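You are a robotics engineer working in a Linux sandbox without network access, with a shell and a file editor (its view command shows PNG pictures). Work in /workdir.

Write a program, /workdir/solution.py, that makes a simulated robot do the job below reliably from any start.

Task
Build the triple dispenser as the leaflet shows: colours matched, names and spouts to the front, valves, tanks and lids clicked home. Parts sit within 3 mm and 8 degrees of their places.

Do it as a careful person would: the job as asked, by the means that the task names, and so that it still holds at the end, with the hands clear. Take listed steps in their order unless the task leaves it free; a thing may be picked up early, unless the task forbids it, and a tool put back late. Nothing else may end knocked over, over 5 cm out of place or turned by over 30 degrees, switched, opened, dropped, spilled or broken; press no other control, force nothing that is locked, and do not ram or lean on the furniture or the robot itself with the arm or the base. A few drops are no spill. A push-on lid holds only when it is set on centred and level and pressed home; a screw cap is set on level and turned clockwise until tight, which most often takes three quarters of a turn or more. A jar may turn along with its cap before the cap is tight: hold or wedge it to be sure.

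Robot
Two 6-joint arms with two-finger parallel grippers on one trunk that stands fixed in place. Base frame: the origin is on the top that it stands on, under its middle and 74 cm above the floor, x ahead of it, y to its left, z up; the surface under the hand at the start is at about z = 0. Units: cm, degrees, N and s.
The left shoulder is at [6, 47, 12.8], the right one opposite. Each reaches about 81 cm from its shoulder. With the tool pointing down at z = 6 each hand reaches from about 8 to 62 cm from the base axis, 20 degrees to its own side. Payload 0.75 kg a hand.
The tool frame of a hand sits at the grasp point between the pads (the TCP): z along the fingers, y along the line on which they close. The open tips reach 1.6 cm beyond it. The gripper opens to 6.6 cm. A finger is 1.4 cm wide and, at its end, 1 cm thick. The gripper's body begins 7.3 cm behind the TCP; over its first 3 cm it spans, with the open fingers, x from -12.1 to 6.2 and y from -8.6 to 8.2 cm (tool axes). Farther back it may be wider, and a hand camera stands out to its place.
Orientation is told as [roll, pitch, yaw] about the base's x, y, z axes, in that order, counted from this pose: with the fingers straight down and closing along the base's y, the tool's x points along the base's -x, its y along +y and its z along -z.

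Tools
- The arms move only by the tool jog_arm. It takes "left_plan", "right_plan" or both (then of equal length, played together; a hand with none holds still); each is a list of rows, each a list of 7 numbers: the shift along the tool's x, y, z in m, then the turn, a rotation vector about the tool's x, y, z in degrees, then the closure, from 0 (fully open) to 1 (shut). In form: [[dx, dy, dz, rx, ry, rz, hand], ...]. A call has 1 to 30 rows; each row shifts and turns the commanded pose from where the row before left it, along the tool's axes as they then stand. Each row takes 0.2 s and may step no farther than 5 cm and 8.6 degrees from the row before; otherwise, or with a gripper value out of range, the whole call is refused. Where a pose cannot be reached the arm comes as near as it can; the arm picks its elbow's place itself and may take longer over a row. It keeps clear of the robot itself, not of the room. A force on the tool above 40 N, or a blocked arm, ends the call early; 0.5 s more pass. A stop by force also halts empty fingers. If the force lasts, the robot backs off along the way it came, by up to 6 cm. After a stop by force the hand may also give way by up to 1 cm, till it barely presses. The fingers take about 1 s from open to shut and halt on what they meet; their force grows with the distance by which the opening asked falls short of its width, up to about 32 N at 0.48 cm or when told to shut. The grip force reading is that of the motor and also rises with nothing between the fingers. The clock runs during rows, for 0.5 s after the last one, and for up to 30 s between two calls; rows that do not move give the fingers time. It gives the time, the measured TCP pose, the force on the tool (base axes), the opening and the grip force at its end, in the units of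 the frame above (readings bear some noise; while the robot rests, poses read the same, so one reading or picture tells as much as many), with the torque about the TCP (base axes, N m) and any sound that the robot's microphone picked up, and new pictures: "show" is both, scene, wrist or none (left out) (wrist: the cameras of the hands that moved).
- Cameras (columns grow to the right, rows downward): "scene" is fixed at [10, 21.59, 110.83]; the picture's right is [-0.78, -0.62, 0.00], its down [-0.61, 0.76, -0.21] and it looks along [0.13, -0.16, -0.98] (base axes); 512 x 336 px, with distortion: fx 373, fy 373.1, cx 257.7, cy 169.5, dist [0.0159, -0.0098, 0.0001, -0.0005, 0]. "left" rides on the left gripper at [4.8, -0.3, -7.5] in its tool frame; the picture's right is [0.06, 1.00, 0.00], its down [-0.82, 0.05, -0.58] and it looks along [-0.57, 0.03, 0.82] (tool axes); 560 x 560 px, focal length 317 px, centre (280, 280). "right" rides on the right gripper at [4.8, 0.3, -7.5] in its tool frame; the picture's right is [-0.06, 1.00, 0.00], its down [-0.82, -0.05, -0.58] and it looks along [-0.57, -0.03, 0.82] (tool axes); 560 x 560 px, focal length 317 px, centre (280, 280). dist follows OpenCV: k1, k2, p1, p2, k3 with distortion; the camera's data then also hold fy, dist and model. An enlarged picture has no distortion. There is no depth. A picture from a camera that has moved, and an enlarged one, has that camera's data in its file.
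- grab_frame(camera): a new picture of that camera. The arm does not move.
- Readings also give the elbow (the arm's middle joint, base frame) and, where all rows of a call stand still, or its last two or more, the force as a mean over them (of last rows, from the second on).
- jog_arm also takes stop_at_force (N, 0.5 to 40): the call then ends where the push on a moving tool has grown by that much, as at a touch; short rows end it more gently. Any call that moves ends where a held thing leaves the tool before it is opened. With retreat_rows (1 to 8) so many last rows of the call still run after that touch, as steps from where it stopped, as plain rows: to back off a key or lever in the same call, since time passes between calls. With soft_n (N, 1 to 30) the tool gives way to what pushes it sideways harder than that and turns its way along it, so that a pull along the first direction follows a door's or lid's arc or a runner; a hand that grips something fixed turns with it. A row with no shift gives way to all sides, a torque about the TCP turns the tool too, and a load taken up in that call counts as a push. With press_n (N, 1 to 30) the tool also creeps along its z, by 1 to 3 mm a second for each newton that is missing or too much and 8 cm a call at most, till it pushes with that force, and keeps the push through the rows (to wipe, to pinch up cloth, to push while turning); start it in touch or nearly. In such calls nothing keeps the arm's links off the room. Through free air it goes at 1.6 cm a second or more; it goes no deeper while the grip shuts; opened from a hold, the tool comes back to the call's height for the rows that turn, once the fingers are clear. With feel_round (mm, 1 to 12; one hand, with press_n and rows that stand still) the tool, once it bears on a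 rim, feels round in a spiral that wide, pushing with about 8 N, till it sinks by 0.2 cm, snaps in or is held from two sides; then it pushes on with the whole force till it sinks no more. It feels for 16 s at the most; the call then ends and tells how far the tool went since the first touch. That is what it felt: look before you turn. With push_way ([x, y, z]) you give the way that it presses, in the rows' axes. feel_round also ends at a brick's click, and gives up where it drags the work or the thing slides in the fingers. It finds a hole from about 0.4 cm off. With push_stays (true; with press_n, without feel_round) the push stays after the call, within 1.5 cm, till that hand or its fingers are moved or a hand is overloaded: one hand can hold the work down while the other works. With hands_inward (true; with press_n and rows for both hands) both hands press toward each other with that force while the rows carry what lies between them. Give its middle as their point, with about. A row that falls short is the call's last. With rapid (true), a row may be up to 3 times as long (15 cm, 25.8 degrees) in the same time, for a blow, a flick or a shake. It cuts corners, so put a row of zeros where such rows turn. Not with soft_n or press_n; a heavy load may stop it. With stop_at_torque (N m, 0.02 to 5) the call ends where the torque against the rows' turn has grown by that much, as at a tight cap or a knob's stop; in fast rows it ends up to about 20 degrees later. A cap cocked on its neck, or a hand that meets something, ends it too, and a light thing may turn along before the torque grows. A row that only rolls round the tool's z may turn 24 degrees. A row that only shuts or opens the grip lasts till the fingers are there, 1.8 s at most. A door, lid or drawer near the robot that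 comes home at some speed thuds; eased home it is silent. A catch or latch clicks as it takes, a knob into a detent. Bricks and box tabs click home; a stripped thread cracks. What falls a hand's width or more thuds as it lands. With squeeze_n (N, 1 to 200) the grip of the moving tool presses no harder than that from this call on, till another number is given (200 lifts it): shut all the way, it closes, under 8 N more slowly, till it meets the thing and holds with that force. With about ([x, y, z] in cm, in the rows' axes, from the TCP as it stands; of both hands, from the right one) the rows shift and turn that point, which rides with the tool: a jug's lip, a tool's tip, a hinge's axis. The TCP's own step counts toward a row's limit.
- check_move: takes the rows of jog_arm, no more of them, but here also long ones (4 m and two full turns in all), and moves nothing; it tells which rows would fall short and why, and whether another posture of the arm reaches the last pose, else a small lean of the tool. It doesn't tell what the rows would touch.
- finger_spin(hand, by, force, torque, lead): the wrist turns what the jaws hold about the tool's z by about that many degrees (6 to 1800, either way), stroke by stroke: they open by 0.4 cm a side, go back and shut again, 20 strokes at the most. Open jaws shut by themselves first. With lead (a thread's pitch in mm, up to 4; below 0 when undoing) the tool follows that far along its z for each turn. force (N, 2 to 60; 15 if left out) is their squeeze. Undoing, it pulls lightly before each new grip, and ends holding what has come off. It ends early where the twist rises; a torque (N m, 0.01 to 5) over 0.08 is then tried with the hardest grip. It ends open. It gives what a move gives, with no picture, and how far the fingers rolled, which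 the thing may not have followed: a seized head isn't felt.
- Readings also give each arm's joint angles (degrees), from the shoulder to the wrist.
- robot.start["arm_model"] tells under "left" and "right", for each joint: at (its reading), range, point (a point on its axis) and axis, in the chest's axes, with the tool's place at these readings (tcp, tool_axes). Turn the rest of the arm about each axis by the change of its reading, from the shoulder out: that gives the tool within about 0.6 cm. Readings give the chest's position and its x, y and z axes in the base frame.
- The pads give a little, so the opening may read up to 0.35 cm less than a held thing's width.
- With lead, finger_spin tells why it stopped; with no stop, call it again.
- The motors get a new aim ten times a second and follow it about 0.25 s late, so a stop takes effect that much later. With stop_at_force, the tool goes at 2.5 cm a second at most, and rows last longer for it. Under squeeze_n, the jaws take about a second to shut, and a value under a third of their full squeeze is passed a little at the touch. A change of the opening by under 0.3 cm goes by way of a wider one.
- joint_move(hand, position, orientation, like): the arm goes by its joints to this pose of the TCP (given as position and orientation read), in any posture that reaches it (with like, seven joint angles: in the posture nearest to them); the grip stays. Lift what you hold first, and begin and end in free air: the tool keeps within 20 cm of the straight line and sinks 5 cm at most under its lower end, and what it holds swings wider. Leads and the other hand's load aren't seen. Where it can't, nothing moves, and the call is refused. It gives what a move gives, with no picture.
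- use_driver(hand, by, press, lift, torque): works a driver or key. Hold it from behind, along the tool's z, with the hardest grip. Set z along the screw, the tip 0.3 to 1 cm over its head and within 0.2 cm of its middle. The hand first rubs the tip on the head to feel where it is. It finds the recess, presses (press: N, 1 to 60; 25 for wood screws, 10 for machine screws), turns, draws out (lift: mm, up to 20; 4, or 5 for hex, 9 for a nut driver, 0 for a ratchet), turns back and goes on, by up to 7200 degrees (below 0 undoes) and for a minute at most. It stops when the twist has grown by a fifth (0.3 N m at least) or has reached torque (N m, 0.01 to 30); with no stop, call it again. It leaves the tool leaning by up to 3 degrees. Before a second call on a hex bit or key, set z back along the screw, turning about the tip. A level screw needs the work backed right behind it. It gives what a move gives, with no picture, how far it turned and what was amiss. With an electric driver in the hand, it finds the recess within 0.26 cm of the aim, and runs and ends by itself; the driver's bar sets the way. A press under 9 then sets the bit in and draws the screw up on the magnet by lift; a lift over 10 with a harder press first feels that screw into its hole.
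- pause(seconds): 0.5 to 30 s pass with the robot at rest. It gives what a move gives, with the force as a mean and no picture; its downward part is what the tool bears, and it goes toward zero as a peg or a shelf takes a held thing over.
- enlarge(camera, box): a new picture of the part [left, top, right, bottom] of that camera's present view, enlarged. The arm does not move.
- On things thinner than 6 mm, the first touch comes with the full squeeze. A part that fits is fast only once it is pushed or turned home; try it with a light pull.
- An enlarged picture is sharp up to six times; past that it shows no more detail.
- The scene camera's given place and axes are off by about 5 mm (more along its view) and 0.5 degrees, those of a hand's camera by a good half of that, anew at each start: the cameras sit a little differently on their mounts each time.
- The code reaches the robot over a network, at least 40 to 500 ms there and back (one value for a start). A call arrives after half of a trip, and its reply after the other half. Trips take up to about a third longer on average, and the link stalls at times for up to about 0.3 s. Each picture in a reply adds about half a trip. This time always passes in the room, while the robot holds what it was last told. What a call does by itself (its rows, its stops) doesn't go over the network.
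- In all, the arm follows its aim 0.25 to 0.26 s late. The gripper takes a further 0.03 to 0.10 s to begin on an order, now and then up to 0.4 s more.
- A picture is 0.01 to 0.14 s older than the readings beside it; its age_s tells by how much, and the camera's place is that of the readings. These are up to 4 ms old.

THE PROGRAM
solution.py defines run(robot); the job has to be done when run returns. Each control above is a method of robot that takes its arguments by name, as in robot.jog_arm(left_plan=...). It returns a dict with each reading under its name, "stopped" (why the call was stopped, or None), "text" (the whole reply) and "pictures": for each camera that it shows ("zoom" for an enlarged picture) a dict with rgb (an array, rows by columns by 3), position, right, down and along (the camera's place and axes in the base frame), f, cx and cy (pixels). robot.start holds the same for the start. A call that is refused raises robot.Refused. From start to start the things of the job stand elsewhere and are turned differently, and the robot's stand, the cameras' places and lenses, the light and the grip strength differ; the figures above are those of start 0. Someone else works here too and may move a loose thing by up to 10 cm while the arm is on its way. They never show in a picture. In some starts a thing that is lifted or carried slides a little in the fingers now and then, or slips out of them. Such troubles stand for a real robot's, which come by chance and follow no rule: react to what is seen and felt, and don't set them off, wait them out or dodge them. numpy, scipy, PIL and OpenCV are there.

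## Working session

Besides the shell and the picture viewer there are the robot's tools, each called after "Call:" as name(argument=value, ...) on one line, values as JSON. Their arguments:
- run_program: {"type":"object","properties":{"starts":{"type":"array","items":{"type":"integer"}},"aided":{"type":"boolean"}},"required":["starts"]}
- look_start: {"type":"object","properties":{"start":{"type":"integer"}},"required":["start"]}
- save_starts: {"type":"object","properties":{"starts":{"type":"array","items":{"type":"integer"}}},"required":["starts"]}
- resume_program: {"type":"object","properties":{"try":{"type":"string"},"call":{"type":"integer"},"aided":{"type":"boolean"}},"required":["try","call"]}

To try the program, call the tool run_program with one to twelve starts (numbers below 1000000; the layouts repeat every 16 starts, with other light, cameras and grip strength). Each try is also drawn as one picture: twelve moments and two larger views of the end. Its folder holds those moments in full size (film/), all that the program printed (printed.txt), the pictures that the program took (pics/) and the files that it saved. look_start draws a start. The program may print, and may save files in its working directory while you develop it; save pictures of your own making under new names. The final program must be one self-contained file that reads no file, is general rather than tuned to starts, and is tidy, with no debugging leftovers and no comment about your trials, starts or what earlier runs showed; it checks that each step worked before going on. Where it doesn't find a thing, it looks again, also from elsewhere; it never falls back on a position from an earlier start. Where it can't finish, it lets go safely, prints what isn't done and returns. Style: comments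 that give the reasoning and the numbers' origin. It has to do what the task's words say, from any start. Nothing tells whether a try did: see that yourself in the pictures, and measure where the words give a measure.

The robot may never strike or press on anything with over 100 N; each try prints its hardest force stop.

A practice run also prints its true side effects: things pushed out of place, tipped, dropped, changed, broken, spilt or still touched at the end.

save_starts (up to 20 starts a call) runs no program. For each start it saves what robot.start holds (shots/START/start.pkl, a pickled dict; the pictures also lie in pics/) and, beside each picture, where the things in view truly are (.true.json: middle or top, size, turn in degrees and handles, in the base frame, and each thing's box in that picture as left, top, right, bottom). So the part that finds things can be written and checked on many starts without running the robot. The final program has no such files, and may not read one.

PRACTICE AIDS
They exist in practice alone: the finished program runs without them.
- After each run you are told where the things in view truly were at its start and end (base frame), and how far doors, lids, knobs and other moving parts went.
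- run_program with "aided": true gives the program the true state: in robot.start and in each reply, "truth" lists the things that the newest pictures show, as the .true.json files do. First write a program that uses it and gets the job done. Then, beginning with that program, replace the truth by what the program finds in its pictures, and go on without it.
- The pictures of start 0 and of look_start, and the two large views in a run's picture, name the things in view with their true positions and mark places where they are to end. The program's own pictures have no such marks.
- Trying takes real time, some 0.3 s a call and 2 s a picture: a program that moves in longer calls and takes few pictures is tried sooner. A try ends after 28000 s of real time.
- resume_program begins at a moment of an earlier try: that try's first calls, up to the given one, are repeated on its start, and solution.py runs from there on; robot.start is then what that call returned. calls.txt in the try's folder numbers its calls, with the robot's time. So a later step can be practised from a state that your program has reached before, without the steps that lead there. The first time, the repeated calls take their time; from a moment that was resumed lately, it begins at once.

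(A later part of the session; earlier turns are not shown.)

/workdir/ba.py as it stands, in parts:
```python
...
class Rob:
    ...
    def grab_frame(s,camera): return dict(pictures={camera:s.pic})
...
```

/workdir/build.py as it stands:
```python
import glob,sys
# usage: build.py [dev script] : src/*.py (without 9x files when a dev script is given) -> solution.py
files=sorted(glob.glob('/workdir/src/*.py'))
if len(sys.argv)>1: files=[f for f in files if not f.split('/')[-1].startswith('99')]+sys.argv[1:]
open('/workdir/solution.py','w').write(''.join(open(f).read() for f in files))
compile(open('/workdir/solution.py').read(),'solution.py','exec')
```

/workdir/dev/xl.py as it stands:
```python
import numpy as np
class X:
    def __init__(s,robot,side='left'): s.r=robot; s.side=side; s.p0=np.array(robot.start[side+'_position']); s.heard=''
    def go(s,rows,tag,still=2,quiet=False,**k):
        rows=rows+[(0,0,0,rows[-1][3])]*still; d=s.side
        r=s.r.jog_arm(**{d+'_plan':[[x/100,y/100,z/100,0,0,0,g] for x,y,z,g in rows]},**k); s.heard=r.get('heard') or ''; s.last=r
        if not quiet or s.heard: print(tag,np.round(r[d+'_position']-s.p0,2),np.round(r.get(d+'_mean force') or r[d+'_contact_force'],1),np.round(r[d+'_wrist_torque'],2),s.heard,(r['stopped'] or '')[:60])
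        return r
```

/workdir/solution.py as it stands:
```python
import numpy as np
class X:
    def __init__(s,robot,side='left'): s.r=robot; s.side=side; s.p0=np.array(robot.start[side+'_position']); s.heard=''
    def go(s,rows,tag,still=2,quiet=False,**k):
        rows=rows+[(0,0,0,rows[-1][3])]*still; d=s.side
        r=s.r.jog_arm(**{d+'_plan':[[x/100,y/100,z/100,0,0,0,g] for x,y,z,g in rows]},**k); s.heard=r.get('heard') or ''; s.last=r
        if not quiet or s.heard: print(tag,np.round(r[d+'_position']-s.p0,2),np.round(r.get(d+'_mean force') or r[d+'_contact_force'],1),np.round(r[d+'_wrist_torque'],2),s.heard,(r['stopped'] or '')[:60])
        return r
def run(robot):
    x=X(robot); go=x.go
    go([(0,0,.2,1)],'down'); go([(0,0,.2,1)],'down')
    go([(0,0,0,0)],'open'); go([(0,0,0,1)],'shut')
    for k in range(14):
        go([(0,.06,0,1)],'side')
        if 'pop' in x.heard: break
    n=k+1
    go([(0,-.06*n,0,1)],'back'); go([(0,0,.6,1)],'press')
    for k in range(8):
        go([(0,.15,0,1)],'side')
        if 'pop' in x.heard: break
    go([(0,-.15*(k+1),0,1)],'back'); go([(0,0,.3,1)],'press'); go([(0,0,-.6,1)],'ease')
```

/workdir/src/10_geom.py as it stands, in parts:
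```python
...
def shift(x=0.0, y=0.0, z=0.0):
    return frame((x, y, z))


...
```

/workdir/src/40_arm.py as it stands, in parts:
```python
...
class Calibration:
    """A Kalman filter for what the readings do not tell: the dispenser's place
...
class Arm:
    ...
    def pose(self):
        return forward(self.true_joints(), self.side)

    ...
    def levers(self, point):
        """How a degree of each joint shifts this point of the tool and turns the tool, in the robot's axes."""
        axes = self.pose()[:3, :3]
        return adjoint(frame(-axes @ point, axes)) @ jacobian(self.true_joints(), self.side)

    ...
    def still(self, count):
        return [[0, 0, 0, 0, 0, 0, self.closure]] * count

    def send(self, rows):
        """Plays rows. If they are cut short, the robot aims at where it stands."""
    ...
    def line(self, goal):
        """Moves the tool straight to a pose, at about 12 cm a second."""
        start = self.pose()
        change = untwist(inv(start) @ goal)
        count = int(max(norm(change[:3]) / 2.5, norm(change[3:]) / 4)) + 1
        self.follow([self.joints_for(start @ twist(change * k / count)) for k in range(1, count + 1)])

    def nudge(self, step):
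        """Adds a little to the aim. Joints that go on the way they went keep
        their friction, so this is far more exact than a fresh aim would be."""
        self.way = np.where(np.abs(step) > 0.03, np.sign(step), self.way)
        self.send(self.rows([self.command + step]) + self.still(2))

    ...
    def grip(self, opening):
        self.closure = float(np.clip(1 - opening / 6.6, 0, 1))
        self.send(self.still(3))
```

```bash
cd /workdir; cat dev/xl.py - > solution.py <<'E'
def run(robot):
    x=X(robot); g=1-5.25/6.6
    print(robot.start['left_orientation'])
    x.go([(0,0,0,g)],'open',4)
    x.go([(0,0,1,g)]*4,'down4')
    for i in range(9):
        r=x.go([(0,0,0.25,g)],'d')
        if 'snap' in x.heard: break
    for i in range(8):
        if r['left_mean force'][2]>28 or 'pop' in x.heard: break
        r=x.go([(0,0,0.25,g)],'more')
    x.go([(0,0,-2,g)]*3,'up')
E
```

```text
(no output)
```

Call:
resume_program(try="020_start5", call=360, aided=true)

```text
start 5: the program ran to its end; ended at 614 s after 13 calls; force stops 0; side effects: none; picture: runs/024_start5/film.png
truly, at the start (base frame, cm): name plate middle [14.1, -26.2, 1.2], turned -143.0 degrees; rubber seal middle [17.3, 15.7, 0.5], turned -140.0 degrees; strainer middle [17.5, -2.9, 1.5], turned -115.0 degrees; name plate middle [45.7, -29.6, 1.2], turned -103.0 degrees; rubber seal middle [50.7, 24.9, 0.5], turned -133.0 degrees; strainer middle [51.9, -5.5, 1.5], turned 165.0 degrees; name plate middle [54.3, -13.4, 1.2], turned 102.0 degrees; rubber seal middle [19.4, 24.3, 0.5], turned 120.0 degrees; strainer middle [60.3, -12.2, 1.5], turned -9.0 degrees; dosing valve middle [19.7, 40.0, 2.6], turned -124.0 degrees; dispenser tank middle [45.4,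 39.7, 4.0], turned -64.0 degrees; tank lid middle [29.3, -22.6, 1.2], turned 87.0 degrees; dosing valve middle [30.4, 30.7, 2.6], turned -94.0 degrees; dispenser tank middle [51.0, 51.0, 4.0], turned -111.0 degrees; tank lid middle [32.2, -13.1, 1.2], turned -77.0 degrees; dosing valve middle [32.5, 44.5, 2.6], turned 21.0 degrees
truly, at the end (base frame, cm): name plate middle [27.3, 18.5, 1.8], turned -90.0 degrees; strainer middle [17.5, -2.9, 1.5], turned -115.0 degrees; name plate middle [27.3, 10.0, 1.8], turned -90.0 degrees; rubber seal middle [36.5, 10.0, 6.9], turned -115.0 degrees; strainer middle [51.9, -5.5, 1.5], turned 165.0 degrees; name plate middle [27.3, 1.5, 1.8], turned -90.0 degrees; rubber seal middle [36.5, 1.5, 6.9], turned 120.0 degrees; strainer middle [60.3, -12.2, 1.5], turned -9.0 degrees; dosing valve middle [35.2, 18.5, 5.4], turned -90.0 degrees; dispenser tank middle [36.5, 18.5, 10.4], turned -84.0 degrees; tank lid middle [29.3, -22.6, 1.2], turned 87.0 degrees; dosing valve middle [35.2, 10.0, 5.4], turned -90.0 degrees; dispenser tank middle [51.0, 51.0, 4.0], turned -111.0 degrees; tank lid middle [32.2, -13.1, 1.2], turned -77.0 degrees; dosing valve middle [35.2, 1.5, 5.4], turned -90.0 degrees; dispenser tank middle [51.1, 32.0, 4.0], turned -96.0 degrees
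[-1.3, -1.7, -36.1]
open [-0.01  0.01 -0.09] [-0.1  0.2  2.3] [-0.02 -0.01 -0.01]  
down4 [ 0.12 -0.1  -4.07] [ 0.4 -0.6  2.4] [0.07 0.12 0.02]  
d [ 0.09 -0.1  -4.42] [ 0.5 -0.5  2.4] [0.06 0.09 0.03]  
d [ 0.15 -0.15 -4.57] [ 0.8 -0.3  2.1] [0.09 0.09 0.01]  
d [ 0.07 -0.1  -4.74] [ 1.  -0.2  2.5] [0.11 0.1  0.01]  
d [ 0.12 -0.15 -5.04] [ 0.6 -0.   2.1] [0.11 0.1  0.03]  
d [ 0.08 -0.14 -5.11] [ 1.   0.5 14.3] [-0.09  0.43 -0.04] snap 
more [ 0.08 -0.14 -5.12] [-0.1  1.9 17.6] [-0.01  0.56 -0.07]  
more [ 0.08 -0.14 -5.12] [-2.8  3.9 20.1] [-0.05  0.58 -0.09]  
more [ 0.08 -0.13 -5.12] [-3.5  4.7 22.8] [ 0.05  0.57 -0.13]  
more [ 0.08 -0.14 -5.12] [-5.5  6.2 26.7] [ 0.11  0.59 -0.13]  
more [ 0.07 -0.14 -5.13] [-6.7  7.2 30.2] [ 0.18  0.62 -0.2 ]  
up [-0.28  0.22 -2.61] [ 0.1 -0.2 -3.6] [-0.11 -0.09  0.03]
```

```bash
cd /workdir; cat dev/xl.py - > solution.py <<'E'
def run(robot):
    x=X(robot); g=1-6.0/6.6
    def T(): print([(t['name'][-5:],t['foot_top_z'],t['tilt']) for t in x.last['truth'] if abs(t['centre'][1]-18.5)<1 and t['centre'][0]>33])
    x.go([(0,0,0,g)],'open',4); T()
    x.go([(0,0,-1,g)]*5,'up5')
    g=1-3.8/6.6
    x.go([(0,0,0,g)],'narrow',3)
    for i in range(20):
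        r=x.go([(0,0,0.25,g)],'d')
        if x.heard: break
    T()
    for i in range(10):
        if r['left_mean force'][2]>28 or 'pop' in x.heard: break
        r=x.go([(0,0,0.25,g)],'more')
    T()
    x.go([(0,0,-2,g)]*3,'up')
E
```

```text
(no output)
```

Call:
resume_program(try="020_start5", call=351, aided=true)

```text
start 5: the program ran to its end; ended at 598 s after 10 calls; force stops 0; side effects: none; picture: runs/025_start5/film.png
truly, at the start (base frame, cm): name plate middle [14.1, -26.2, 1.2], turned -143.0 degrees; rubber seal middle [17.3, 15.7, 0.5], turned -140.0 degrees; strainer middle [17.5, -2.9, 1.5], turned -115.0 degrees; name plate middle [45.7, -29.6, 1.2], turned -103.0 degrees; rubber seal middle [50.7, 24.9, 0.5], turned -133.0 degrees; strainer middle [51.9, -5.5, 1.5], turned 165.0 degrees; name plate middle [54.3, -13.4, 1.2], turned 102.0 degrees; rubber seal middle [19.4, 24.3, 0.5], turned 120.0 degrees; strainer middle [60.3, -12.2, 1.5], turned -9.0 degrees; dosing valve middle [19.7, 40.0, 2.6], turned -124.0 degrees; dispenser tank middle [45.4, 39.7, 4.0], turned -64.0 degrees; tank lid middle [29.3, -22.6, 1.2], turned 87.0 degrees; dosing valve middle [30.4, 30.7, 2.6], turned -94.0 degrees; dispenser tank middle [51.0, 51.0, 4.0], turned -111.0 degrees; tank lid middle [32.2, -13.1, 1.2], turned -77.0 degrees; dosing valve middle [32.5, 44.5, 2.6], turned 21.0 degrees
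truly, at the end (base frame, cm): name plate middle [27.3, 18.5, 1.8], turned -90.0 degrees; strainer middle [17.5, -2.9, 1.5], turned -115.0 degrees; name plate middle [27.3, 10.0, 1.8], turned -90.0 degrees; rubber seal middle [36.5, 10.0, 6.9], turned -115.0 degrees; strainer middle [51.9, -5.5, 1.5], turned 165.0 degrees; name plate middle [27.3, 1.5, 1.8], turned -90.0 degrees; rubber seal middle [36.5, 1.5, 6.9], turned 120.0 degrees; strainer middle [60.3, -12.2, 1.5], turned -9.0 degrees; dosing valve middle [35.2, 18.5, 5.4], turned -91.0 degrees; dispenser tank middle [36.5, 18.5, 10.4], turned -84.0 degrees; tank lid middle [29.3, -22.6, 1.2], turned 87.0 degrees; dosing valve middle [35.2, 10.0, 5.4], turned -90.0 degrees; dispenser tank middle [51.0, 51.0, 4.0], turned -111.0 degrees; tank lid middle [32.2, -13.1, 1.2], turned -77.0 degrees; dosing valve middle [35.2, 1.5, 5.4], turned -90.0 degrees; dispenser tank middle [51.1, 32.0, 4.0], turned -96.0 degrees
open [ 0.05 -0.04 -0.04] [ 0.5 -0.4  2. ] [ 0.08  0.08 -0.01]  
[('valve', [2.8, 8.0], 0), (' tank', [6.5, 14.5], 0)]
up5 [-0.11  0.16  3.09] [-0.2 -0.2 -3. ] [-0.13 -0.07  0.02]  
narrow [-0.02  0.2   3.34] [-0.3  0.2 -3. ] [-0.14 -0.07  0.03]  
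d [0.   0.18 3.37] [ 2.5 -2.1  0. ] [0.08 0.09 0.  ]  
d [0.11 0.08 3.38] [ 4.  -3.7  1.8] [0.09 0.13 0.02]  
d [0.13 0.06 3.25] [ 4.3 -3.5  1.6] [0.11 0.08 0.01]  
d [0.12 0.05 3.07] [ 4.  -3.   1.8] [0.11 0.11 0.  ]  
d [0.07 0.08 2.8 ] [ 3.9 -3.7  3.2] [0.09 0.11 0.01]  
d [0.09 0.06 2.68] [ 3.3 -3.3  4.7] [ 0.04  0.14 -0.02] snap, pop 
[('valve', [2.8, 8.0], 0), (' tank', [6.4, 14.4], 0)]
[('valve', [2.8, 8.0], 0), (' tank', [6.4, 14.4], 0)]
up [-0.01  0.16  7.64] [ 0.  -0.4 -2.4] [-0.15 -0.07  0.01]
```

```bash
cd /workdir; cat dev/xl.py - > solution.py <<'E'
def run(robot):
    x=X(robot); g=1-5.25/6.6
    def T(): print([(t['name'][-5:],t['foot_top_z'],t['tilt']) for t in x.last['truth'] if abs(t['centre'][1]-18.5)<1 and t['centre'][0]>33])
    x.go([(0,0,0,g)],'open',4,True); T()
    x.go([(0,0,1,g)]*4,'down4',quiet=True)
    for i in range(9):
        r=x.go([(0,0,0.25,g)],'d',quiet=True)
        if 'snap' in x.heard: break
    T()
    x.go([(0,0,-1,g)]*5,'up')
    x.go([(0,0,-0.3,g)]*3,'up')
    x.go([(0,0,0,1)],'shut',4)
    for i in range(14):
        r=x.go([(0,0,-0.15,1)],'pull')
        if x.heard: break
    x.go([(0,0,-0.5,1)]*3,'up'); T()
E
```

```text
(no output)
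```

Call:
resume_program(try="020_start5", call=360, aided=true)

```text
start 5: the program ran to its end; ended at 632 s after 25 calls; force stops 0; side effects: triple tank soap is still touched; picture: runs/026_start5/film.png
truly, at the start (base frame, cm): name plate middle [14.1, -26.2, 1.2], turned -143.0 degrees; rubber seal middle [17.3, 15.7, 0.5], turned -140.0 degrees; strainer middle [17.5, -2.9, 1.5], turned -115.0 degrees; name plate middle [45.7, -29.6, 1.2], turned -103.0 degrees; rubber seal middle [50.7, 24.9, 0.5], turned -133.0 degrees; strainer middle [51.9, -5.5, 1.5], turned 165.0 degrees; name plate middle [54.3, -13.4, 1.2], turned 102.0 degrees; rubber seal middle [19.4, 24.3, 0.5], turned 120.0 degrees; strainer middle [60.3, -12.2, 1.5], turned -9.0 degrees; dosing valve middle [19.7, 40.0, 2.6], turned -124.0 degrees; dispenser tank middle [45.4, 39.7, 4.0], turned -64.0 degrees; tank lid middle [29.3, -22.6, 1.2], turned 87.0 degrees; dosing valve middle [30.4, 30.7, 2.6], turned -94.0 degrees; dispenser tank middle [51.0, 51.0, 4.0], turned -111.0 degrees; tank lid middle [32.2, -13.1, 1.2], turned -77.0 degrees; dosing valve middle [32.5, 44.5, 2.6], turned 21.0 degrees
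truly, at the end (base frame, cm): name plate middle [27.3, 18.5, 1.8], turned -90.0 degrees; strainer middle [17.5, -2.9, 1.5], turned -115.0 degrees; name plate middle [27.3, 10.0, 1.8], turned -90.0 degrees; rubber seal middle [36.5, 10.0, 6.9], turned -115.0 degrees; strainer middle [51.9, -5.5, 1.5], turned 165.0 degrees; name plate middle [27.3, 1.5, 1.8], turned -90.0 degrees; rubber seal middle [36.5, 1.5, 6.9], turned 120.0 degrees; strainer middle [60.3, -12.2, 1.5], turned -9.0 degrees; dosing valve middle [35.2, 18.5, 8.8], turned -90.0 degrees; dispenser tank middle [36.5, 18.5, 13.8], turned -84.0 degrees; tank lid middle [29.3, -22.6, 1.2], turned 87.0 degrees; dosing valve middle [35.2, 10.0, 5.4], turned -90.0 degrees; dispenser tank middle [51.0, 51.0, 4.0], turned -111.0 degrees; tank lid middle [32.2, -13.1, 1.2], turned -77.0 degrees; dosing valve middle [35.2, 1.5, 5.4], turned -90.0 degrees; dispenser tank middle [51.1, 32.0, 4.0], turned -96.0 degrees
[('valve', [2.8, 8.0], 0), (' tank', [6.4, 14.4], 0)]
d [ 0.08 -0.14 -5.11] [ 1.   0.5 14.3] [-0.09  0.43 -0.04] snap 
[('valve', [2.8, 8.0], 0), (' tank', [6.4, 14.4], 0)]
up [-0.25  0.2  -2.4 ] [ 0.4  0.1 -3.2] [-0.12 -0.09  0.06]  
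up [-0.2   0.15 -1.42] [-0.2 -0.5 -3.6] [-0.09 -0.08  0.01]  
shut [-0.17  0.17 -1.36] [ 1.  -0.9 -1.2] [ 0.04 -0.02  0.01] pop 
pull [-0.18  0.17 -1.22] [ 0.9 -1.4 -0.7] [-0.07 -0.11 -0.01]  
pull [-0.18  0.17 -1.16] [ 1.1 -1.4 -3.2] [-0.09 -0.09  0.02]  
pull [-0.2   0.23 -1.09] [ 0.3 -0.6 -4.4] [-0.09 -0.1  -0.01]  
pull [-0.19  0.18 -0.9 ] [ 0.  -0.  -4.5] [-0.07 -0.13 -0.02]  
pull [-0.24  0.23 -0.81] [ 0.4 -0.2 -4.4] [-0.09 -0.15  0.  ]  
pull [-0.21  0.2  -0.6 ] [ 0.8 -0.4 -4.4] [-0.07 -0.11  0.  ]  
pull [-0.23  0.22 -0.49] [ 0.3 -0.4 -4.1] [-0.05 -0.05  0.  ]  
pull [-0.18  0.19 -0.32] [ 0.5 -0.5 -4.3] [-0.06 -0.08 -0.01]  
pull [-0.22  0.21 -0.23] [ 0.  -0.2 -4.7] [-0.09 -0.12 -0.01]  
pull [-0.19  0.18 -0.07] [ 0.6 -0.3 -4.4] [-0.1  -0.06  0.01]  
pull [-0.18  0.19  0.05] [ 0.2 -0.1 -4.3] [-0.09 -0.11  0.02]  
pull [-0.21  0.21  0.19] [ 0.3 -0.2 -4.4] [-0.13 -0.08  0.04]  
pull [-0.2   0.2   0.36] [ 0.5 -0.2 -4.2] [-0.1  -0.11  0.03]  
pull [-0.17  0.19  0.55] [ 0.6 -0.4 -4.9] [-0.07 -0.11  0.  ]  
up [-0.14  0.2   2.01] [ 0.1 -0.4 -4.1] [-0.1  -0.12  0.04]  
[('valve', [6.2, 11.4], 0), (' tank', [9.8, 17.8], 0)]
```

```bash
cd /workdir; grep -h -B3 -A1 "HEARD" runs/020_start*/detail.txt | cut -c1-130 | head -120; grep -l -i "pop" runs/0*/printed.txt
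```

```text
    c168 [ 0.05  0.05  0.20  0.69 -0.47  0.26] F [ 0.60 -0.80  2.10] step [-0.00  0.08  0.10  0.00 -0.18]
  lower [-0.50  0.20] from [ 0.05  0.05  0.20  0.69 -0.47  0.26] drag 1.8
    c169 [ 0.09  0.02  0.05  0.59 -0.48  0.27] F [ 0.20 -1.00  2.90] step [-0.00  0.14  0.17  0.00 -0.31]
   HEARD snap c170
    c170 [ 0.14 -0.00 -0.07  0.48 -0.59  0.18] F [ 2.20 -1.00  5.90] step [-0.00  0.14  0.17  0.00 -0.31]
--
    c199 [ 0.07  0.03  0.27 -0.31 -1.11  0.10] F [ 3.10 -4.60  1.30] step [ 0.00  0.13  0.40  0.00 -0.53]
  lower [-0.50  0.20] from [ 0.07  0.03  0.27 -0.31 -1.11  0.10] drag 1.5
    c200 [ 0.07  0.02  0.18 -0.41 -1.21  0.11] F [ 2.90 -3.80  1.10] step [-0.00  0.08  0.23  0.00 -0.32]
   HEARD snap c201
    c201 [ 0.10  0.01  0.00 -0.51 -1.32  0.02] F [ 3.80 -5.60  2.80] step [ 0.00  0.09  0.23  0.00 -0.32]
--
    c174 [ 0.04 -0.02  0.12  0.33 -0.27  0.01] F [1.00 0.10 1.90] step [-0.00  0.07  0.07  0.00 -0.14]
  lower [-0.50  0.20] from [ 0.04 -0.02  0.12  0.33 -0.27  0.01] drag 1.9
    c175 [ 0.08 -0.02  0.02  0.23 -0.28  0.11] F [0.20 0.30 3.00] step [ 0.00  0.17  0.16  0.00 -0.33]
   HEARD snap c176
    c176 [ 0.08 -0.01 -0.07  0.23 -0.28  0.10] F [0.30 2.30 5.30] step [ 0.00  0.17  0.16  0.00 -0.33]
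--
    c202 [ 0.01  0.05  0.15  0.33 -0.49  0.15] F [ 1.20 -1.80  2.00] step [-0.00  0.15  0.19  0.00 -0.34]
  lower [-0.50  0.20] from [ 0.01  0.05  0.15  0.33 -0.49  0.15] drag 1.7
    c203 [ 0.03  0.05  0.04  0.33 -0.39  0.14] F [ 0.20 -0.60  3.10] step [-0.00  0.14  0.17  0.00 -0.31]
   HEARD snap c204
    c204 [ 0.07  0.01 -0.04  0.23 -0.49  0.04] F [0.90 0.20 5.80] step [ 0.00  0.14  0.17  0.00 -0.31]
--
    c229 [-0.00  0.03  0.18  0.67 -0.38 -0.05] F [ 1.50 -2.10  1.80] step [-0.00  0.13  0.41  0.00 -0.55]
  lower [-0.50  0.20] from [-0.00  0.03  0.18  0.67 -0.38 -0.05] drag 1.8
    c230 [ 0.03  0.02  0.06  0.57 -0.38 -0.05] F [ 1.10 -1.50  3.10] step [ 0.00  0.08  0.23  0.00 -0.32]
   HEARD snap c231
    c231 [ 0.07  0.01 -0.06  0.37 -0.29 -0.06] F [ 1.60 -1.10  6.10] step [-0.00  0.09  0.23  0.00 -0.32]
--
    c351 [ 0.01  0.03  0.22 -0.02 -0.18  0.25] F [ 0.10 -0.20  1.60] step [-0.00  0.04  0.11  0.00 -0.15]
  lower [-0.50  0.20] from [ 0.01  0.03  0.22 -0.02 -0.18  0.25] drag 1.9
    c352 [ 0.04  0.01  0.04 -0.08 -0.26  0.24] F [ 0.90 -0.40  3.40] step [ 0.00  0.09  0.26  0.00 -0.35]
   HEARD snap, pop c353
    c353 [ 0.00 -0.00 -0.07 -0.02 -0.18  0.24] F [-0.00 -0.20  6.90] step [ 0.00  0.09  0.26  0.00 -0.35]
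--
    c410 [ 0.01 -0.04  0.21 -0.72 -0.65  0.12] F [ 1.90 -2.60  1.60] step [ 0.00  0.05  0.25  0.00 -0.30]
  lower [-0.50  0.20] from [ 0.01 -0.04  0.21 -0.72 -0.65  0.12] drag 1.0
    c411 [ 0.01 -0.03  0.10 -0.72 -0.65  0.12] F [ 1.50 -2.70  1.30] step [-0.00  0.06  0.29  0.00 -0.35]
   HEARD snap, pop c412
    c412 [-0.00 -0.03 -0.05 -0.78 -0.56  0.01] F [ 1.40 -2.40  4.00] step [-0.00  0.06  0.29  0.00 -0.35]
--
    c471 [-0.02 -0.08  0.04 -0.79 -0.34  0.16] F [ 5.30 -7.20  2.50] step [ 0.00  0.01  0.17 -0.00 -0.18]
  lower [-0.50  0.20] from [-0.02 -0.08  0.04 -0.79 -0.34  0.16] drag 1.4
    c472 [ 0.01 -0.11  0.05 -0.88 -0.39  0.15] F [ 4.20 -6.50  2.80] step [-0.00  0.02  0.35 -0.00 -0.37]
   HEARD snap, pop c473
    c473 [ 0.02 -0.07 -0.05 -0.88 -0.39  0.15] F [ 3.80 -5.20  2.70] step [-0.00  0.02  0.35 -0.00 -0.37]
--
    c630 [-0.14 -0.05  0.41 -2.02  1.24  0.23] F [5.60 8.30 2.30] step [ 0.00 -0.07  0.89  0.00 -0.82]
    c631 [-0.11 -0.03  0.15 -1.93  1.19  0.17] F [5.50 8.60 2.40] step [ 0.00 -0.03  0.44  0.00 -0.42]
  lower [-0.50  0.20] from [-0.11 -0.03  0.15 -1.93  1.19  0.17] drag 3.1
   HEARD snap c632
    c632 [-0.05 -0.00  0.02 -1.81  1.01  0.28] F [5.80 8.20 2.70] step [ 0.00 -0.02  0.42  0.00 -0.40]
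--
    c635 [-0.09 -0.10 -0.00 -1.77  1.10  0.32] F [3.70 5.00 4.60] step [ 0.00  0.33  0.26 -0.00  0.20]
    c636 [-0.11 -0.15 -0.00 -1.86  1.15  0.31] F [4.60 6.40 7.50] step [ 0.00  0.33  0.26 -0.00  0.20]
    c637 [-0.15 -0.23 -0.01 -1.95  1.20  0.31] F [ 7.20 10.50 11.40] step [ 0.00  0.33  0.26 -0.00  0.20]
   HEARD pop c638
    c638 [-0.20 -0.33 -0.01 -2.13  1.30  0.30] F [ 4.90  6.80 10.80] step [ 0.00  0.33  0.26 -0.00  0.20]
--
    c651 [ 0.02  0.00  1.34  0.64 -0.48 -0.07] F [6.70 9.40 1.40] step [-0.00 -0.07  0.89  0.00 -0.82]
    c652 [ 0.03  0.01  1.07  0.59 -0.56 -0.07] F [6.30 9.10 1.90] step [-0.00 -0.05  0.85  0.00 -0.80]
    c653 [ 0.03  0.02  1.03  0.94 -0.77 -0.12] F [5.40 8.40 4.30] step [-0.00 -0.04  0.84  0.00 -0.79]
   HEARD snap c654
    c654 [ 0.03  0.02  1.04  1.37 -1.01 -0.06] F [5.30 7.20 5.90] step [-0.00 -0.03  0.82  0.00 -0.79]
--
  lower [-0.50  0.20] from [-0.02 -0.04  0.27 -1.43 -1.03 -0.19] drag 2.6
    c806 [ 0.03 -0.07  0.11 -1.54 -1.19 -0.20] F [ 0.60 -0.60  3.50] step [-0.00  0.10  0.27  0.04 -0.36]
    c807 [ 0.07 -0.12  0.09 -1.73 -1.30 -0.25] F [ 0.10 -0.30  8.80] step [ 0.00  0.10  0.26  0.05 -0.36]
   HEARD snap c808
    c808 [ 0.03 -0.08  0.00 -1.53 -1.32 -0.25] F [-0.70  0.50  4.60] step [-0.00 -0.11 -0.29 -0.05  0.40]
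--
    c809 [ 0.06  0.01  0.03 -1.42 -1.17  0.06] F [-0.40  0.80  6.40] step [ 0.00  0.27  0.28 -0.06  0.33]
    c810 [ 0.03  0.02  0.02 -1.36 -1.08 -0.04] F [ 1.30 -1.80  9.30] step [ 0.00  0.27  0.28 -0.06  0.33]
    c811 [-0.06  0.03 -0.03 -1.23 -1.04 -0.29] F [ 1.60 -2.60 14.40] step [ 0.00  0.27  0.28 -0.06  0.33]
   HEARD pop c812
    c812 [-0.12  0.09 -0.04 -1.19 -0.83 -0.23] F [ 3.20 -3.80 15.70] step [ 0.00  0.27  0.28 -0.06  0.33]
    c813 [-0.15  0.15 -0.05 -1.06 -0.82  0.13] F [ 3.60 -4.90 19.20] step [ 0.00  0.27  0.28 -0.06  0.33]
    c814 [-0.14  0.14 -0.00 -1.00 -0.73  0.13] F [0.40 0.10 5.10] step [-0.05 -1.46 -1.37  0.28 -0.85]
  pressed False
   HEARD snap c815
      fit 198 base True c817 121 0.58 [-0.04  0.02 -0.02 -0.15  0.06  0.02] [0.03 0.03 0.06]
--
  blocked
  press 20
    c832 [ 0.01 -0.00  0.01  0.01 -0.17  0.54] F [ 0.40 -1.60  7.30] step [-0.00  0.27  0.27 -0.06  0.30]
   HEARD pop c833
    c833 [ 0.02  0.02 -0.01 -0.06 -0.12  0.59] F [ 1.10 -2.20  9.20] step [-0.00  0.27  0.27 -0.06  0.30]
    c834 [-0.03  0.05 -0.03  0.01 -0.17  0.54] F [ 2.60 -3.90 13.30] step [-0.00  0.27  0.27 -0.06  0.30]
    c835 [-0.05  0.09 -0.04  0.07 -0.08  0.44] F [ 3.00 -4.30 15.70] step [-0.00  0.27  0.27 -0.06  0.30]
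    c836 [-0.09  0.14 -0.06  0.12 -0.00  0.44] F [ 2.90 -4.90 18.70] step [-0.00  0.27  0.27 -0.06  0.30]
   HEARD snap c837
    c837 [-0.05  0.11 -0.03  0.08 -0.22  0.49] F [ 0.40 -2.00  5.90] step [-0.15 -1.51 -0.91  0.76 -1.49]
--
  press 12
    c361 [ 0.08 -0.02  0.34  0.38 -0.49 -0.09] F [0.30 2.30 5.70] step [-0.00  0.27  0.21 -0.01  0.00]
    c362 [ 0.03  0.04 -0.00  0.57 -0.38 -0.01] F [ 1.70 -1.60  3.90] step [-0.00  0.27  0.21 -0.01  0.00]
   HEARD snap c363
    c363 [ 0.04  0.06 -0.06  0.47 -0.38 -0.02] F [1.50 1.10 3.40] step [-0.02 -0.24 -0.18  0.09 -0.24]
runs/009_start12/printed.txt
runs/011_start0/printed.txt
runs/011_start12/printed.txt
runs/014_start12/printed.txt
runs/014_start3/printed.txt
runs/014_start5/printed.txt
runs/020_start5/printed.txt
runs/021_start5/printed.txt
runs/023_start5/printed.txt
runs/025_start5/printed.txt
runs/026_start5/printed.txt
```

```bash
cd /workdir; cat dev/xl.py - > solution.py <<'E'
def run(robot):
    x=X(robot); g=1-6.0/6.6
    x.go([(0,0,0.6,1)],'stroke')
    x.go([(0,0,0,g)],'open',4)
    x.go([(0,0,-2,g)]*3,'up')
E
```

```text
(no output)
```

Call:
resume_program(try="020_start5", call=351, aided=true)

```text
start 5: the program ran to its end; ended at 588 s after 3 calls; force stops 0; side effects: none; picture: runs/027_start5/film.png
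truly, at the start (base frame, cm): name plate middle [14.1, -26.2, 1.2], turned -143.0 degrees; rubber seal middle [17.3, 15.7, 0.5], turned -140.0 degrees; strainer middle [17.5, -2.9, 1.5], turned -115.0 degrees; name plate middle [45.7, -29.6, 1.2], turned -103.0 degrees; rubber seal middle [50.7, 24.9, 0.5], turned -133.0 degrees; strainer middle [51.9, -5.5, 1.5], turned 165.0 degrees; name plate middle [54.3, -13.4, 1.2], turned 102.0 degrees; rubber seal middle [19.4, 24.3, 0.5], turned 120.0 degrees; strainer middle [60.3, -12.2, 1.5], turned -9.0 degrees; dosing valve middle [19.7, 40.0, 2.6], turned -124.0 degrees; dispenser tank middle [45.4, 39.7, 4.0], turned -64.0 degrees; tank lid middle [29.3, -22.6, 1.2], turned 87.0 degrees; dosing valve middle [30.4, 30.7, 2.6], turned -94.0 degrees; dispenser tank middle [51.0, 51.0, 4.0], turned -111.0 degrees; tank lid middle [32.2, -13.1, 1.2], turned -77.0 degrees; dosing valve middle [32.5, 44.5, 2.6], turned 21.0 degrees
truly, at the end (base frame, cm): name plate middle [27.3, 18.5, 1.8], turned -90.0 degrees; strainer middle [17.5, -2.9, 1.5], turned -115.0 degrees; name plate middle [27.3, 10.0, 1.8], turned -90.0 degrees; rubber seal middle [36.5, 10.0, 6.9], turned -115.0 degrees; strainer middle [51.9, -5.5, 1.5], turned 165.0 degrees; name plate middle [27.3, 1.5, 1.8], turned -90.0 degrees; rubber seal middle [36.5, 1.5, 6.9], turned 120.0 degrees; strainer middle [60.3, -12.2, 1.5], turned -9.0 degrees; dosing valve middle [35.2, 18.5, 5.4], turned -90.0 degrees; dispenser tank middle [36.5, 18.5, 10.4], turned -84.0 degrees; tank lid middle [29.3, -22.6, 1.2], turned 87.0 degrees; dosing valve middle [35.2, 10.0, 5.4], turned -90.0 degrees; dispenser tank middle [51.0, 51.0, 4.0], turned -111.0 degrees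; tank lid middle [32.2, -13.1, 1.2], turned -77.0 degrees; dosing valve middle [35.2, 1.5, 5.4], turned -90.0 degrees; dispenser tank middle [51.1, 32.0, 4.0], turned -96.0 degrees
stroke [ 0.08 -0.05 -0.2 ] [-0.5  0.7 12.5] [ 0.25  0.24 -0.02] snap, pop 
open [ 0.04  0.03 -0.62] [ 0.3 -0.2  3.8] [0.05 0.02 0.02]  
up [-0.13  0.18  3.44] [ 0.3 -0.8 -2.9] [-0.13 -0.09  0.03]
```

Call:
resume_program(try="020_start5", call=410, aided=true)

```text
start 5: the program ran to its end; ended at 673 s after 3 calls; force stops 0; side effects: none; picture: runs/028_start5/film.png
truly, at the start (base frame, cm): name plate middle [14.1, -26.2, 1.2], turned -143.0 degrees; rubber seal middle [17.3, 15.7, 0.5], turned -140.0 degrees; strainer middle [17.5, -2.9, 1.5], turned -115.0 degrees; name plate middle [45.7, -29.6, 1.2], turned -103.0 degrees; rubber seal middle [50.7, 24.9, 0.5], turned -133.0 degrees; strainer middle [51.9, -5.5, 1.5], turned 165.0 degrees; name plate middle [54.3, -13.4, 1.2], turned 102.0 degrees; rubber seal middle [19.4, 24.3, 0.5], turned 120.0 degrees; strainer middle [60.3, -12.2, 1.5], turned -9.0 degrees; dosing valve middle [19.7, 40.0, 2.6], turned -124.0 degrees; dispenser tank middle [45.4, 39.7, 4.0], turned -64.0 degrees; tank lid middle [29.3, -22.6, 1.2], turned 87.0 degrees; dosing valve middle [30.4, 30.7, 2.6], turned -94.0 degrees; dispenser tank middle [51.0, 51.0, 4.0], turned -111.0 degrees; tank lid middle [32.2, -13.1, 1.2], turned -77.0 degrees; dosing valve middle [32.5, 44.5, 2.6], turned 21.0 degrees
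truly, at the end (base frame, cm): name plate middle [27.3, 18.5, 1.8], turned -90.0 degrees; strainer middle [17.5, -2.9, 1.5], turned -115.0 degrees; name plate middle [27.3, 10.0, 1.8], turned -90.0 degrees; strainer middle [51.9, -5.5, 1.5], turned 165.0 degrees; name plate middle [27.3, 1.5, 1.8], turned -90.0 degrees; rubber seal middle [36.5, 1.5, 6.9], turned 120.0 degrees; strainer middle [60.3, -12.2, 1.5], turned -9.0 degrees; dosing valve middle [35.1, 18.5, 5.4], turned -90.0 degrees; dispenser tank middle [36.5, 18.5, 10.4], turned -84.0 degrees; tank lid middle [29.3, -22.6, 1.2], turned 87.0 degrees; dosing valve middle [35.2, 10.0, 5.4], turned -90.0 degrees; dispenser tank middle [36.5, 10.0, 10.4], turned -170.0 degrees; tank lid middle [32.2, -13.1, 1.2], turned -77.0 degrees; dosing valve middle [35.2, 1.5, 5.4], turned -90.0 degrees; dispenser tank middle [51.1, 32.0, 4.0], turned -96.0 degrees; tank lid middle [37.7, -21.9, 1.2], turned -14.0 degrees
stroke [ 0.01 -0.06 -0.1 ] [ 1.7 -2.6  6.6] [ 0.21  0.4  -0.06] snap 
open [-0.02  0.01 -0.4 ] [ 1.4 -1.9  2.6] [ 0.03  0.06 -0.03]  
up [-0.2   0.27  3.89] [-0.4  0.1 -3.3] [-0.12 -0.02 -0.01]
```

```bash
cd /workdir; grep -n "^==" runs/020_start5/detail.txt | cut -c1-170
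```

```text
28:== green plate [ 45.43 -29.79] right tilt -16 cost 1.4 -> green t100 c46 [ 67.60  47.24  54.68   6.97  63.49 -25.53]
62:== orange plate [ 53.83 -13.53] right tilt 0 cost 4.2 -> orange t146 c72 [ 66.55  40.63  65.39   0.00  73.98 -24.03]
66:== orange plate [ 54.02 -13.64] right tilt 8 cost 4.1 -> orange t157 c75 [ 67.77  47.21  53.33  -3.10  86.85 -22.43]
102:== blue plate [ 14.32 -26.13] right tilt 0 cost 4.1 -> [17.50  7.50] t199 c103 [ 78.08  47.85  53.32   0.00  78.83 -28.15]
125:== blue plate [17.52  7.56] left tilt 0 cost 0.0 -> blue t238 c124 [-53.72  10.12 116.40   0.00  53.48  35.78]
159:== blue valve [20.36 39.49] left tilt 0 cost 0.0 -> blue t282 c152 [-43.32  17.57 100.09   0.00  62.34 -43.82]
199:== green valve [31.53 30.79] left tilt 0 cost 0.1 -> green t325 c180 [-50.69  28.59  82.04   0.00  69.36 -51.11]
239:== orange valve [31.49 46.08] left tilt 0 cost 0.3 -> orange t367 c208 [-56.31  43.32  55.86   0.00  80.82 -56.75]
278:== seal [17.33 15.89] left tilt 0 cost 0.0 -> blue t410 c235 [-43.30  15.51  97.53   0.00  66.96  -3.71]
316:== seal [50.31 25.46] left tilt 0 cost 0.1 -> green t455 c265 [-50.70  26.90  79.54   0.00  73.56   8.97]
358:== seal [19.12 24.53] left tilt 0 cost 0.2 -> orange t507 c299 [-56.32  42.48  52.35   0.00  85.17   3.36]
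394:== blue tank [44.83 40.35] left tilt 0 cost 0.0 -> blue t549 c327 [-43.28  12.54  91.66   0.00  75.80  -3.60]
472:== green tank [50.76 51.24] left tilt 0 cost 0.0 -> green t632 c384 [-50.69  24.72  73.16   0.00  82.13   9.01]
553:== orange tank [50.90 32.23] left tilt -8 cost 0.7 -> orange t718 c444 [-56.14  33.97  57.95  -0.50  80.10   3.61]
635:== strainer [17.26 -3.15] left tilt 0 cost 0.0 -> blue t807 c505 [-43.28  11.34  87.50   0.00  81.16  -3.56]
676:== strainer [51.51 -5.66] right tilt -16 cost 1.6 -> orange t861 c538 [57.86 33.20 54.61  0.68 76.20 -2.45]
714:== strainer [ 60.22 -12.19] right tilt -40 cost 3.4 -> green t911 c569 [62.62 32.50 63.37 -2.22 44.17  3.43]
762:== orange lid [ 37.58 -22.05] right tilt -16 cost 3.3 -> orange t969 c608 [57.86 33.38 55.35  0.68 75.29 -2.45]
949:== green lid [ 31.79 -13.16] left tilt -24 cost 4.3 -> green t1257 c767 [-53.05   8.46  95.64   6.74  52.66 -16.26]
1055:== blue lid [ 28.93 -22.72] right tilt 0 cost 5.8 -> [17.50  1.50] t1435 c875 [76.66 35.27 77.69  0.00 67.03 -7.52]
```

```bash
cd /workdir; cat dev/xl.py - > solution.py <<'E'
def run(robot):
    x=X(robot); g=1-6.0/6.6
    x.go([(0,0,0.15,1)],'down')
    x.go([(0,0,0,g)],'open',4)
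    x.go([(0,0,-1.5,g)]*6,'up',quiet=True)
    g=1-3.8/6.6
    x.go([(0,0,0,g)],'narrow',3,True)
    for i in range(20):
        h=x.last['left_position'][2]-x.p0[2]-2.6
        r=x.go([(0,0,min(.9,max(.17,h-.5)),g)],'d',quiet=h>1)
        if x.heard: break
    x.go([(0,0,-2,g)]*3,'up')
E
```

```text
(no output)
```

Call:
resume_program(try="020_start5", call=351, aided=true)

```text
start 5: the program ran to its end; ended at 607 s after 16 calls; force stops 0; side effects: none; picture: runs/029_start5/film.png
truly, at the start (base frame, cm): name plate middle [14.1, -26.2, 1.2], turned -143.0 degrees; rubber seal middle [17.3, 15.7, 0.5], turned -140.0 degrees; strainer middle [17.5, -2.9, 1.5], turned -115.0 degrees; name plate middle [45.7, -29.6, 1.2], turned -103.0 degrees; rubber seal middle [50.7, 24.9, 0.5], turned -133.0 degrees; strainer middle [51.9, -5.5, 1.5], turned 165.0 degrees; name plate middle [54.3, -13.4, 1.2], turned 102.0 degrees; rubber seal middle [19.4, 24.3, 0.5], turned 120.0 degrees; strainer middle [60.3, -12.2, 1.5], turned -9.0 degrees; dosing valve middle [19.7, 40.0, 2.6], turned -124.0 degrees; dispenser tank middle [45.4, 39.7, 4.0], turned -64.0 degrees; tank lid middle [29.3, -22.6, 1.2], turned 87.0 degrees; dosing valve middle [30.4, 30.7, 2.6], turned -94.0 degrees; dispenser tank middle [51.0, 51.0, 4.0], turned -111.0 degrees; tank lid middle [32.2, -13.1, 1.2], turned -77.0 degrees; dosing valve middle [32.5, 44.5, 2.6], turned 21.0 degrees
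truly, at the end (base frame, cm): name plate middle [27.3, 18.5, 1.8], turned -90.0 degrees; strainer middle [17.5, -2.9, 1.5], turned -115.0 degrees; name plate middle [27.3, 10.0, 1.8], turned -90.0 degrees; rubber seal middle [36.5, 10.0, 6.9], turned -115.0 degrees; strainer middle [51.9, -5.5, 1.5], turned 165.0 degrees; name plate middle [27.3, 1.5, 1.8], turned -90.0 degrees; rubber seal middle [36.5, 1.5, 6.9], turned 120.0 degrees; strainer middle [60.3, -12.2, 1.5], turned -9.0 degrees; dosing valve middle [35.2, 18.5, 5.4], turned -90.0 degrees; dispenser tank middle [36.5, 18.5, 10.4], turned -84.0 degrees; tank lid middle [29.3, -22.6, 1.2], turned 87.0 degrees; dosing valve middle [35.2, 10.0, 5.4], turned -90.0 degrees; dispenser tank middle [51.0, 51.0, 4.0], turned -111.0 degrees; tank lid middle [32.2, -13.1, 1.2], turned -77.0 degrees; dosing valve middle [35.2, 1.5, 5.4], turned -90.0 degrees; dispenser tank middle [51.1, 32.0, 4.0], turned -96.0 degrees
down [ 0.03 -0.03 -0.07] [0.3 0.1 3.2] [ 0.12  0.15 -0.03]  
open [ 0.04 -0.01 -0.23] [ 0.6 -0.8  2.3] [0.12 0.08 0.  ]  
d [0.06 0.08 3.18] [ 2.7 -2.8  2.3] [0.07 0.09 0.02]  
d [0.07 0.11 3.06] [ 2.4 -2.5  2. ] [ 0.15  0.12 -0.02]  
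d [0.07 0.1  2.97] [ 2.4 -2.2  2. ] [0.12 0.08 0.01]  
d [0.07 0.1  2.79] [ 2.7 -2.4  2.3] [0.08 0.08 0.  ]  
d [0.11 0.05 2.75] [ 2.3 -2.   3.8] [0.08 0.08 0.  ]  
d [0.08 0.05 2.69] [ 2.1 -2.   6.1] [ 0.03  0.14 -0.03] snap 
up [-0.06  0.2   7.29] [-0.4  0.6 -2.7] [-0.11 -0.13  0.  ]
```

Call:
resume_program(try="020_start5", call=410, aided=true)

```text
start 5: the program ran to its end; ended at 690 s after 15 calls; force stops 0; side effects: none; picture: runs/030_start5/film.png
truly, at the start (base frame, cm): name plate middle [14.1, -26.2, 1.2], turned -143.0 degrees; rubber seal middle [17.3, 15.7, 0.5], turned -140.0 degrees; strainer middle [17.5, -2.9, 1.5], turned -115.0 degrees; name plate middle [45.7, -29.6, 1.2], turned -103.0 degrees; rubber seal middle [50.7, 24.9, 0.5], turned -133.0 degrees; strainer middle [51.9, -5.5, 1.5], turned 165.0 degrees; name plate middle [54.3, -13.4, 1.2], turned 102.0 degrees; rubber seal middle [19.4, 24.3, 0.5], turned 120.0 degrees; strainer middle [60.3, -12.2, 1.5], turned -9.0 degrees; dosing valve middle [19.7, 40.0, 2.6], turned -124.0 degrees; dispenser tank middle [45.4, 39.7, 4.0], turned -64.0 degrees; tank lid middle [29.3, -22.6, 1.2], turned 87.0 degrees; dosing valve middle [30.4, 30.7, 2.6], turned -94.0 degrees; dispenser tank middle [51.0, 51.0, 4.0], turned -111.0 degrees; tank lid middle [32.2, -13.1, 1.2], turned -77.0 degrees; dosing valve middle [32.5, 44.5, 2.6], turned 21.0 degrees
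truly, at the end (base frame, cm): name plate middle [27.3, 18.5, 1.8], turned -90.0 degrees; strainer middle [17.5, -2.9, 1.5], turned -115.0 degrees; name plate middle [27.3, 10.0, 1.8], turned -90.0 degrees; strainer middle [51.9, -5.5, 1.5], turned 165.0 degrees; name plate middle [27.3, 1.5, 1.8], turned -90.0 degrees; rubber seal middle [36.5, 1.5, 6.9], turned 120.0 degrees; strainer middle [60.3, -12.2, 1.5], turned -9.0 degrees; dosing valve middle [35.1, 18.5, 5.4], turned -90.0 degrees; dispenser tank middle [36.5, 18.5, 10.4], turned -84.0 degrees; tank lid middle [29.3, -22.6, 1.2], turned 87.0 degrees; dosing valve middle [35.2, 10.0, 5.4], turned -90.0 degrees; dispenser tank middle [36.5, 10.0, 10.4], turned -170.0 degrees; tank lid middle [32.2, -13.1, 1.2], turned -77.0 degrees; dosing valve middle [35.2, 1.5, 5.4], turned -90.0 degrees; dispenser tank middle [51.1, 32.0, 4.0], turned -96.0 degrees; tank lid middle [37.7, -21.9, 1.2], turned -14.0 degrees
down [ 0.    0.01 -0.01] [ 0.2 -0.2  1.5] [-0.01  0.06 -0.02]  
open [ 0.    0.02 -0.03] [ 0.2 -0.3  0.6] [-0.02  0.04  0.  ]  
d [0.01 0.18 2.95] [ 4.2 -5.   1.7] [ 0.05  0.11 -0.03]  
d [0.   0.17 2.83] [ 4.1 -5.2  3.9] [0.1  0.11 0.02]  
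d [0.01 0.14 2.82] [ 3.6 -5.2  4.5] [ 0.14  0.12 -0.02]  
d [0.01 0.08 2.73] [ 3.3 -4.3  5.2] [ 0.11  0.18 -0.06] snap 
up [-0.24  0.44  8.05] [-1.7  1.4 -2.7] [-0.15 -0.06 -0.03]
```

```bash
cd /workdir
cat > dev/e13.py <<'E'

np.set_printoptions(precision=2, suppress=True, linewidth=190, floatmode='fixed')
class P:
    def __init__(s,r):
        s.r=r; s.start=dict(r.start); s.start['pictures']={k:r.grab_frame(camera=k)['pictures'][k] for k in ('left','right')}
    def jog_arm(s,**k): s.last=s.r.jog_arm(**k); return s.last
def run(robot):
    p=P(robot); a=Arm(p,'left',Calibration())
    a.grip(6.4); a.line(shift(z=10)@a.pose())
    def tau():
        a.send(a.still(5)); r=p.last
        W=np.r_[r['left_mean force'],np.array(r['left_wrist_torque'])*100*np.pi/180]
        return -np.degrees(a.levers(np.zeros(3)).T@W),a.q.copy()
    for j,d in ((1,1.0),(2,.5),(4,.3),(0,.12),(3,.15)):
        e=np.eye(6)[j]
        for rep in range(2):
            a.nudge(e*2.5); t0,q0=tau(); a.nudge(-e*d); t1,q1=tau()
            print(j,'dtau',t1-t0,'dq',q1-q0,'k %.0f'%((t1-t0)[j]/(-d-(q1-q0)[j])))
            a.nudge(-e*(2.5-d))
    print(p.last['text'])
    r=robot.jog_arm(left_plan=[[-0.04,0,0,0,0,0,0]]*14); print(r['text'][:700]); print({k:v for k,v in r.items() if k not in ('text','truth','pictures') and 'right' not in k})
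E
python3 build.py dev/e13.py
```

```text
(no output)
```

Call:
resume_program(try="020_start5", call=351, aided=true)

```text
start 5: the program ran to its end; ended at 665 s after 55 calls; force stops 0; side effects: none; picture: runs/031_start5/film.png
truly, at the start (base frame, cm): name plate middle [14.1, -26.2, 1.2], turned -143.0 degrees; rubber seal middle [17.3, 15.7, 0.5], turned -140.0 degrees; strainer middle [17.5, -2.9, 1.5], turned -115.0 degrees; name plate middle [45.7, -29.6, 1.2], turned -103.0 degrees; rubber seal middle [50.7, 24.9, 0.5], turned -133.0 degrees; strainer middle [51.9, -5.5, 1.5], turned 165.0 degrees; name plate middle [54.3, -13.4, 1.2], turned 102.0 degrees; rubber seal middle [19.4, 24.3, 0.5], turned 120.0 degrees; strainer middle [60.3, -12.2, 1.5], turned -9.0 degrees; dosing valve middle [19.7, 40.0, 2.6], turned -124.0 degrees; dispenser tank middle [45.4, 39.7, 4.0], turned -64.0 degrees; tank lid middle [29.3, -22.6, 1.2], turned 87.0 degrees; dosing valve middle [30.4, 30.7, 2.6], turned -94.0 degrees; dispenser tank middle [51.0, 51.0, 4.0], turned -111.0 degrees; tank lid middle [32.2, -13.1, 1.2], turned -77.0 degrees; dosing valve middle [32.5, 44.5, 2.6], turned 21.0 degrees
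truly, at the end (base frame, cm): name plate middle [27.3, 18.5, 1.8], turned -90.0 degrees; strainer middle [17.5, -2.9, 1.5], turned -115.0 degrees; name plate middle [27.3, 10.0, 1.8], turned -90.0 degrees; rubber seal middle [36.5, 10.0, 6.9], turned -115.0 degrees; strainer middle [51.9, -5.5, 1.5], turned 165.0 degrees; name plate middle [27.3, 1.5, 1.8], turned -90.0 degrees; rubber seal middle [36.5, 1.5, 6.9], turned 120.0 degrees; strainer middle [60.3, -12.2, 1.5], turned -9.0 degrees; dosing valve middle [35.2, 18.5, 5.4], turned -90.0 degrees; dispenser tank middle [36.5, 18.5, 10.5], turned -84.0 degrees; tank lid middle [29.3, -22.6, 1.2], turned 87.0 degrees; dosing valve middle [35.2, 10.0, 5.4], turned -90.0 degrees; dispenser tank middle [51.0, 51.0, 4.0], turned -111.0 degrees; tank lid middle [32.2, -13.1, 1.2], turned -77.0 degrees; dosing valve middle [35.2, 1.5, 5.4], turned -90.0 degrees; dispenser tank middle [51.1, 32.0, 4.0], turned -96.0 degrees
1 -0.01 -0.01] k 210
0 dtau [ -4.89 -25.68 -36.93  -3.18 -14.47  -6.03] dq [-0.01 -0.05  0.07 -0.00 -0.02 -0.21] k 43
3 dtau [ -4.78   1.20 -25.77   2.58 -23.32   0.89] dq [-0.05 -0.06  0.03  0.01 -0.07  0.04] k -16
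3 dtau [-16.14  23.86  53.40 -10.00  21.13  -3.20] dq [-0.04  0.06 -0.10 -0.00  0.04 -0.04] k 67
clock: 663.1
left_position: [36.66, 18.01, 22.04]
left_orientation: [-0.7, 0.6, -35.7]
left_contact_force: [-1.6, 1.5, -1.6]
left_mean force: [-0.86, 1.12, -1.82]
left_wrist_torque: [-0.06, -0.11, -0.03]
left_grip_width: 6.42
left_grip_force: 0.1
left_joint angles: [43.0, 12.7, 0.0, 75.0, 0.8, 92.9, 7.3]
left_elbow: [14.89, 38.42, 40.86]
right_position: [26.63, -46.1, 23.13]
right_orientation: [4.7, -2.6, -0.2]
right_contact_force: [-0.1, -0.2, -0.2]
right_mean force: [0.02, 0.25, 0.26]
right_wrist_torque: [-0.01, 0.03, 0.0]
right_grip_width: 4.17
right_grip_force: 0.1
right_joint angles: [-2.2, -30.8, 0.0, 118.1, 4.8, 90.2, -2.0]
right_elbow: [-4.29, -46.56, 41.53]
left joints allow a turn about the tool's z of: [180.0, -160.0]
chest position: [0.0, -0.0, 12.8]
chest axes: [[1.0, 0.0, 0.0], [0.0, 1.0, 0.0], [0.0, 0.0, 1.0]]
clock: 664.5
left_position: [45.15, 11.62, 22.7]
left_orientation: [-0.9, -0.5, -35.6]
left_contact_force: [-5.8, 4.2, -3.0]
left_wrist_torque: [-0.03, -0.06, 0.04]
left_grip_width: 6.42
left_grip_force: 0.1
left_joint angles: [41.8, 45.6, 0.0, 18.5, 0.9, 115.4, 6.5]
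left_elbow: [25.2, 30.03, 29.53]
left hand out of reach, approached as far as the arm can: row 3 (row 3: the arm is stretched; short by 1.3 cm and 0.0 degrees)
right_position: [26.63, -46.1, 23.13]
right_orientation: [4.7, -2.6, -0.2]
right_contact_force: [0.4, 0.2, -0.2]
right_wrist_torque: [-0.01, 0.02, -0.01]
right_grip_width: 4.17
right_grip_force: 0.1
right_joint angles: [-2.2, -30.8, 0.0, 118.1, 4.8, 90.2, -2.0]
right_elbo
{'stopped': None, 'clock': 664.5, 'left_position': [45.15, 11.62, 22.7], 'left_orientation': [-0.9, -0.5, -35.6], 'left_contact_force': [-5.8, 4.2, -3.0], 'left_wrist_torque': [-0.03, -0.06, 0.04], 'left_grip_width': 6.42, 'left_grip_force': 0.1, 'left_joint angles': [41.8, 45.6, 0.0, 18.5, 0.9, 115.4, 6.5], 'left_elbow': [25.2, 30.03, 29.53], 'left hand out of reach, approached as far as the arm can': 'row 3 (row 3: the arm is stretched; short by 1.3 cm and 0.0 degrees)', "left joints allow a turn about the tool's z of": [180.0, -160.0], 'chest position': [0.0, -0.0, 12.8], 'chest axes': [[1.0, 0.0, 0.0], [0.0, 1.0, 0.0], [0.0, 0.0, 1.0]]}
```

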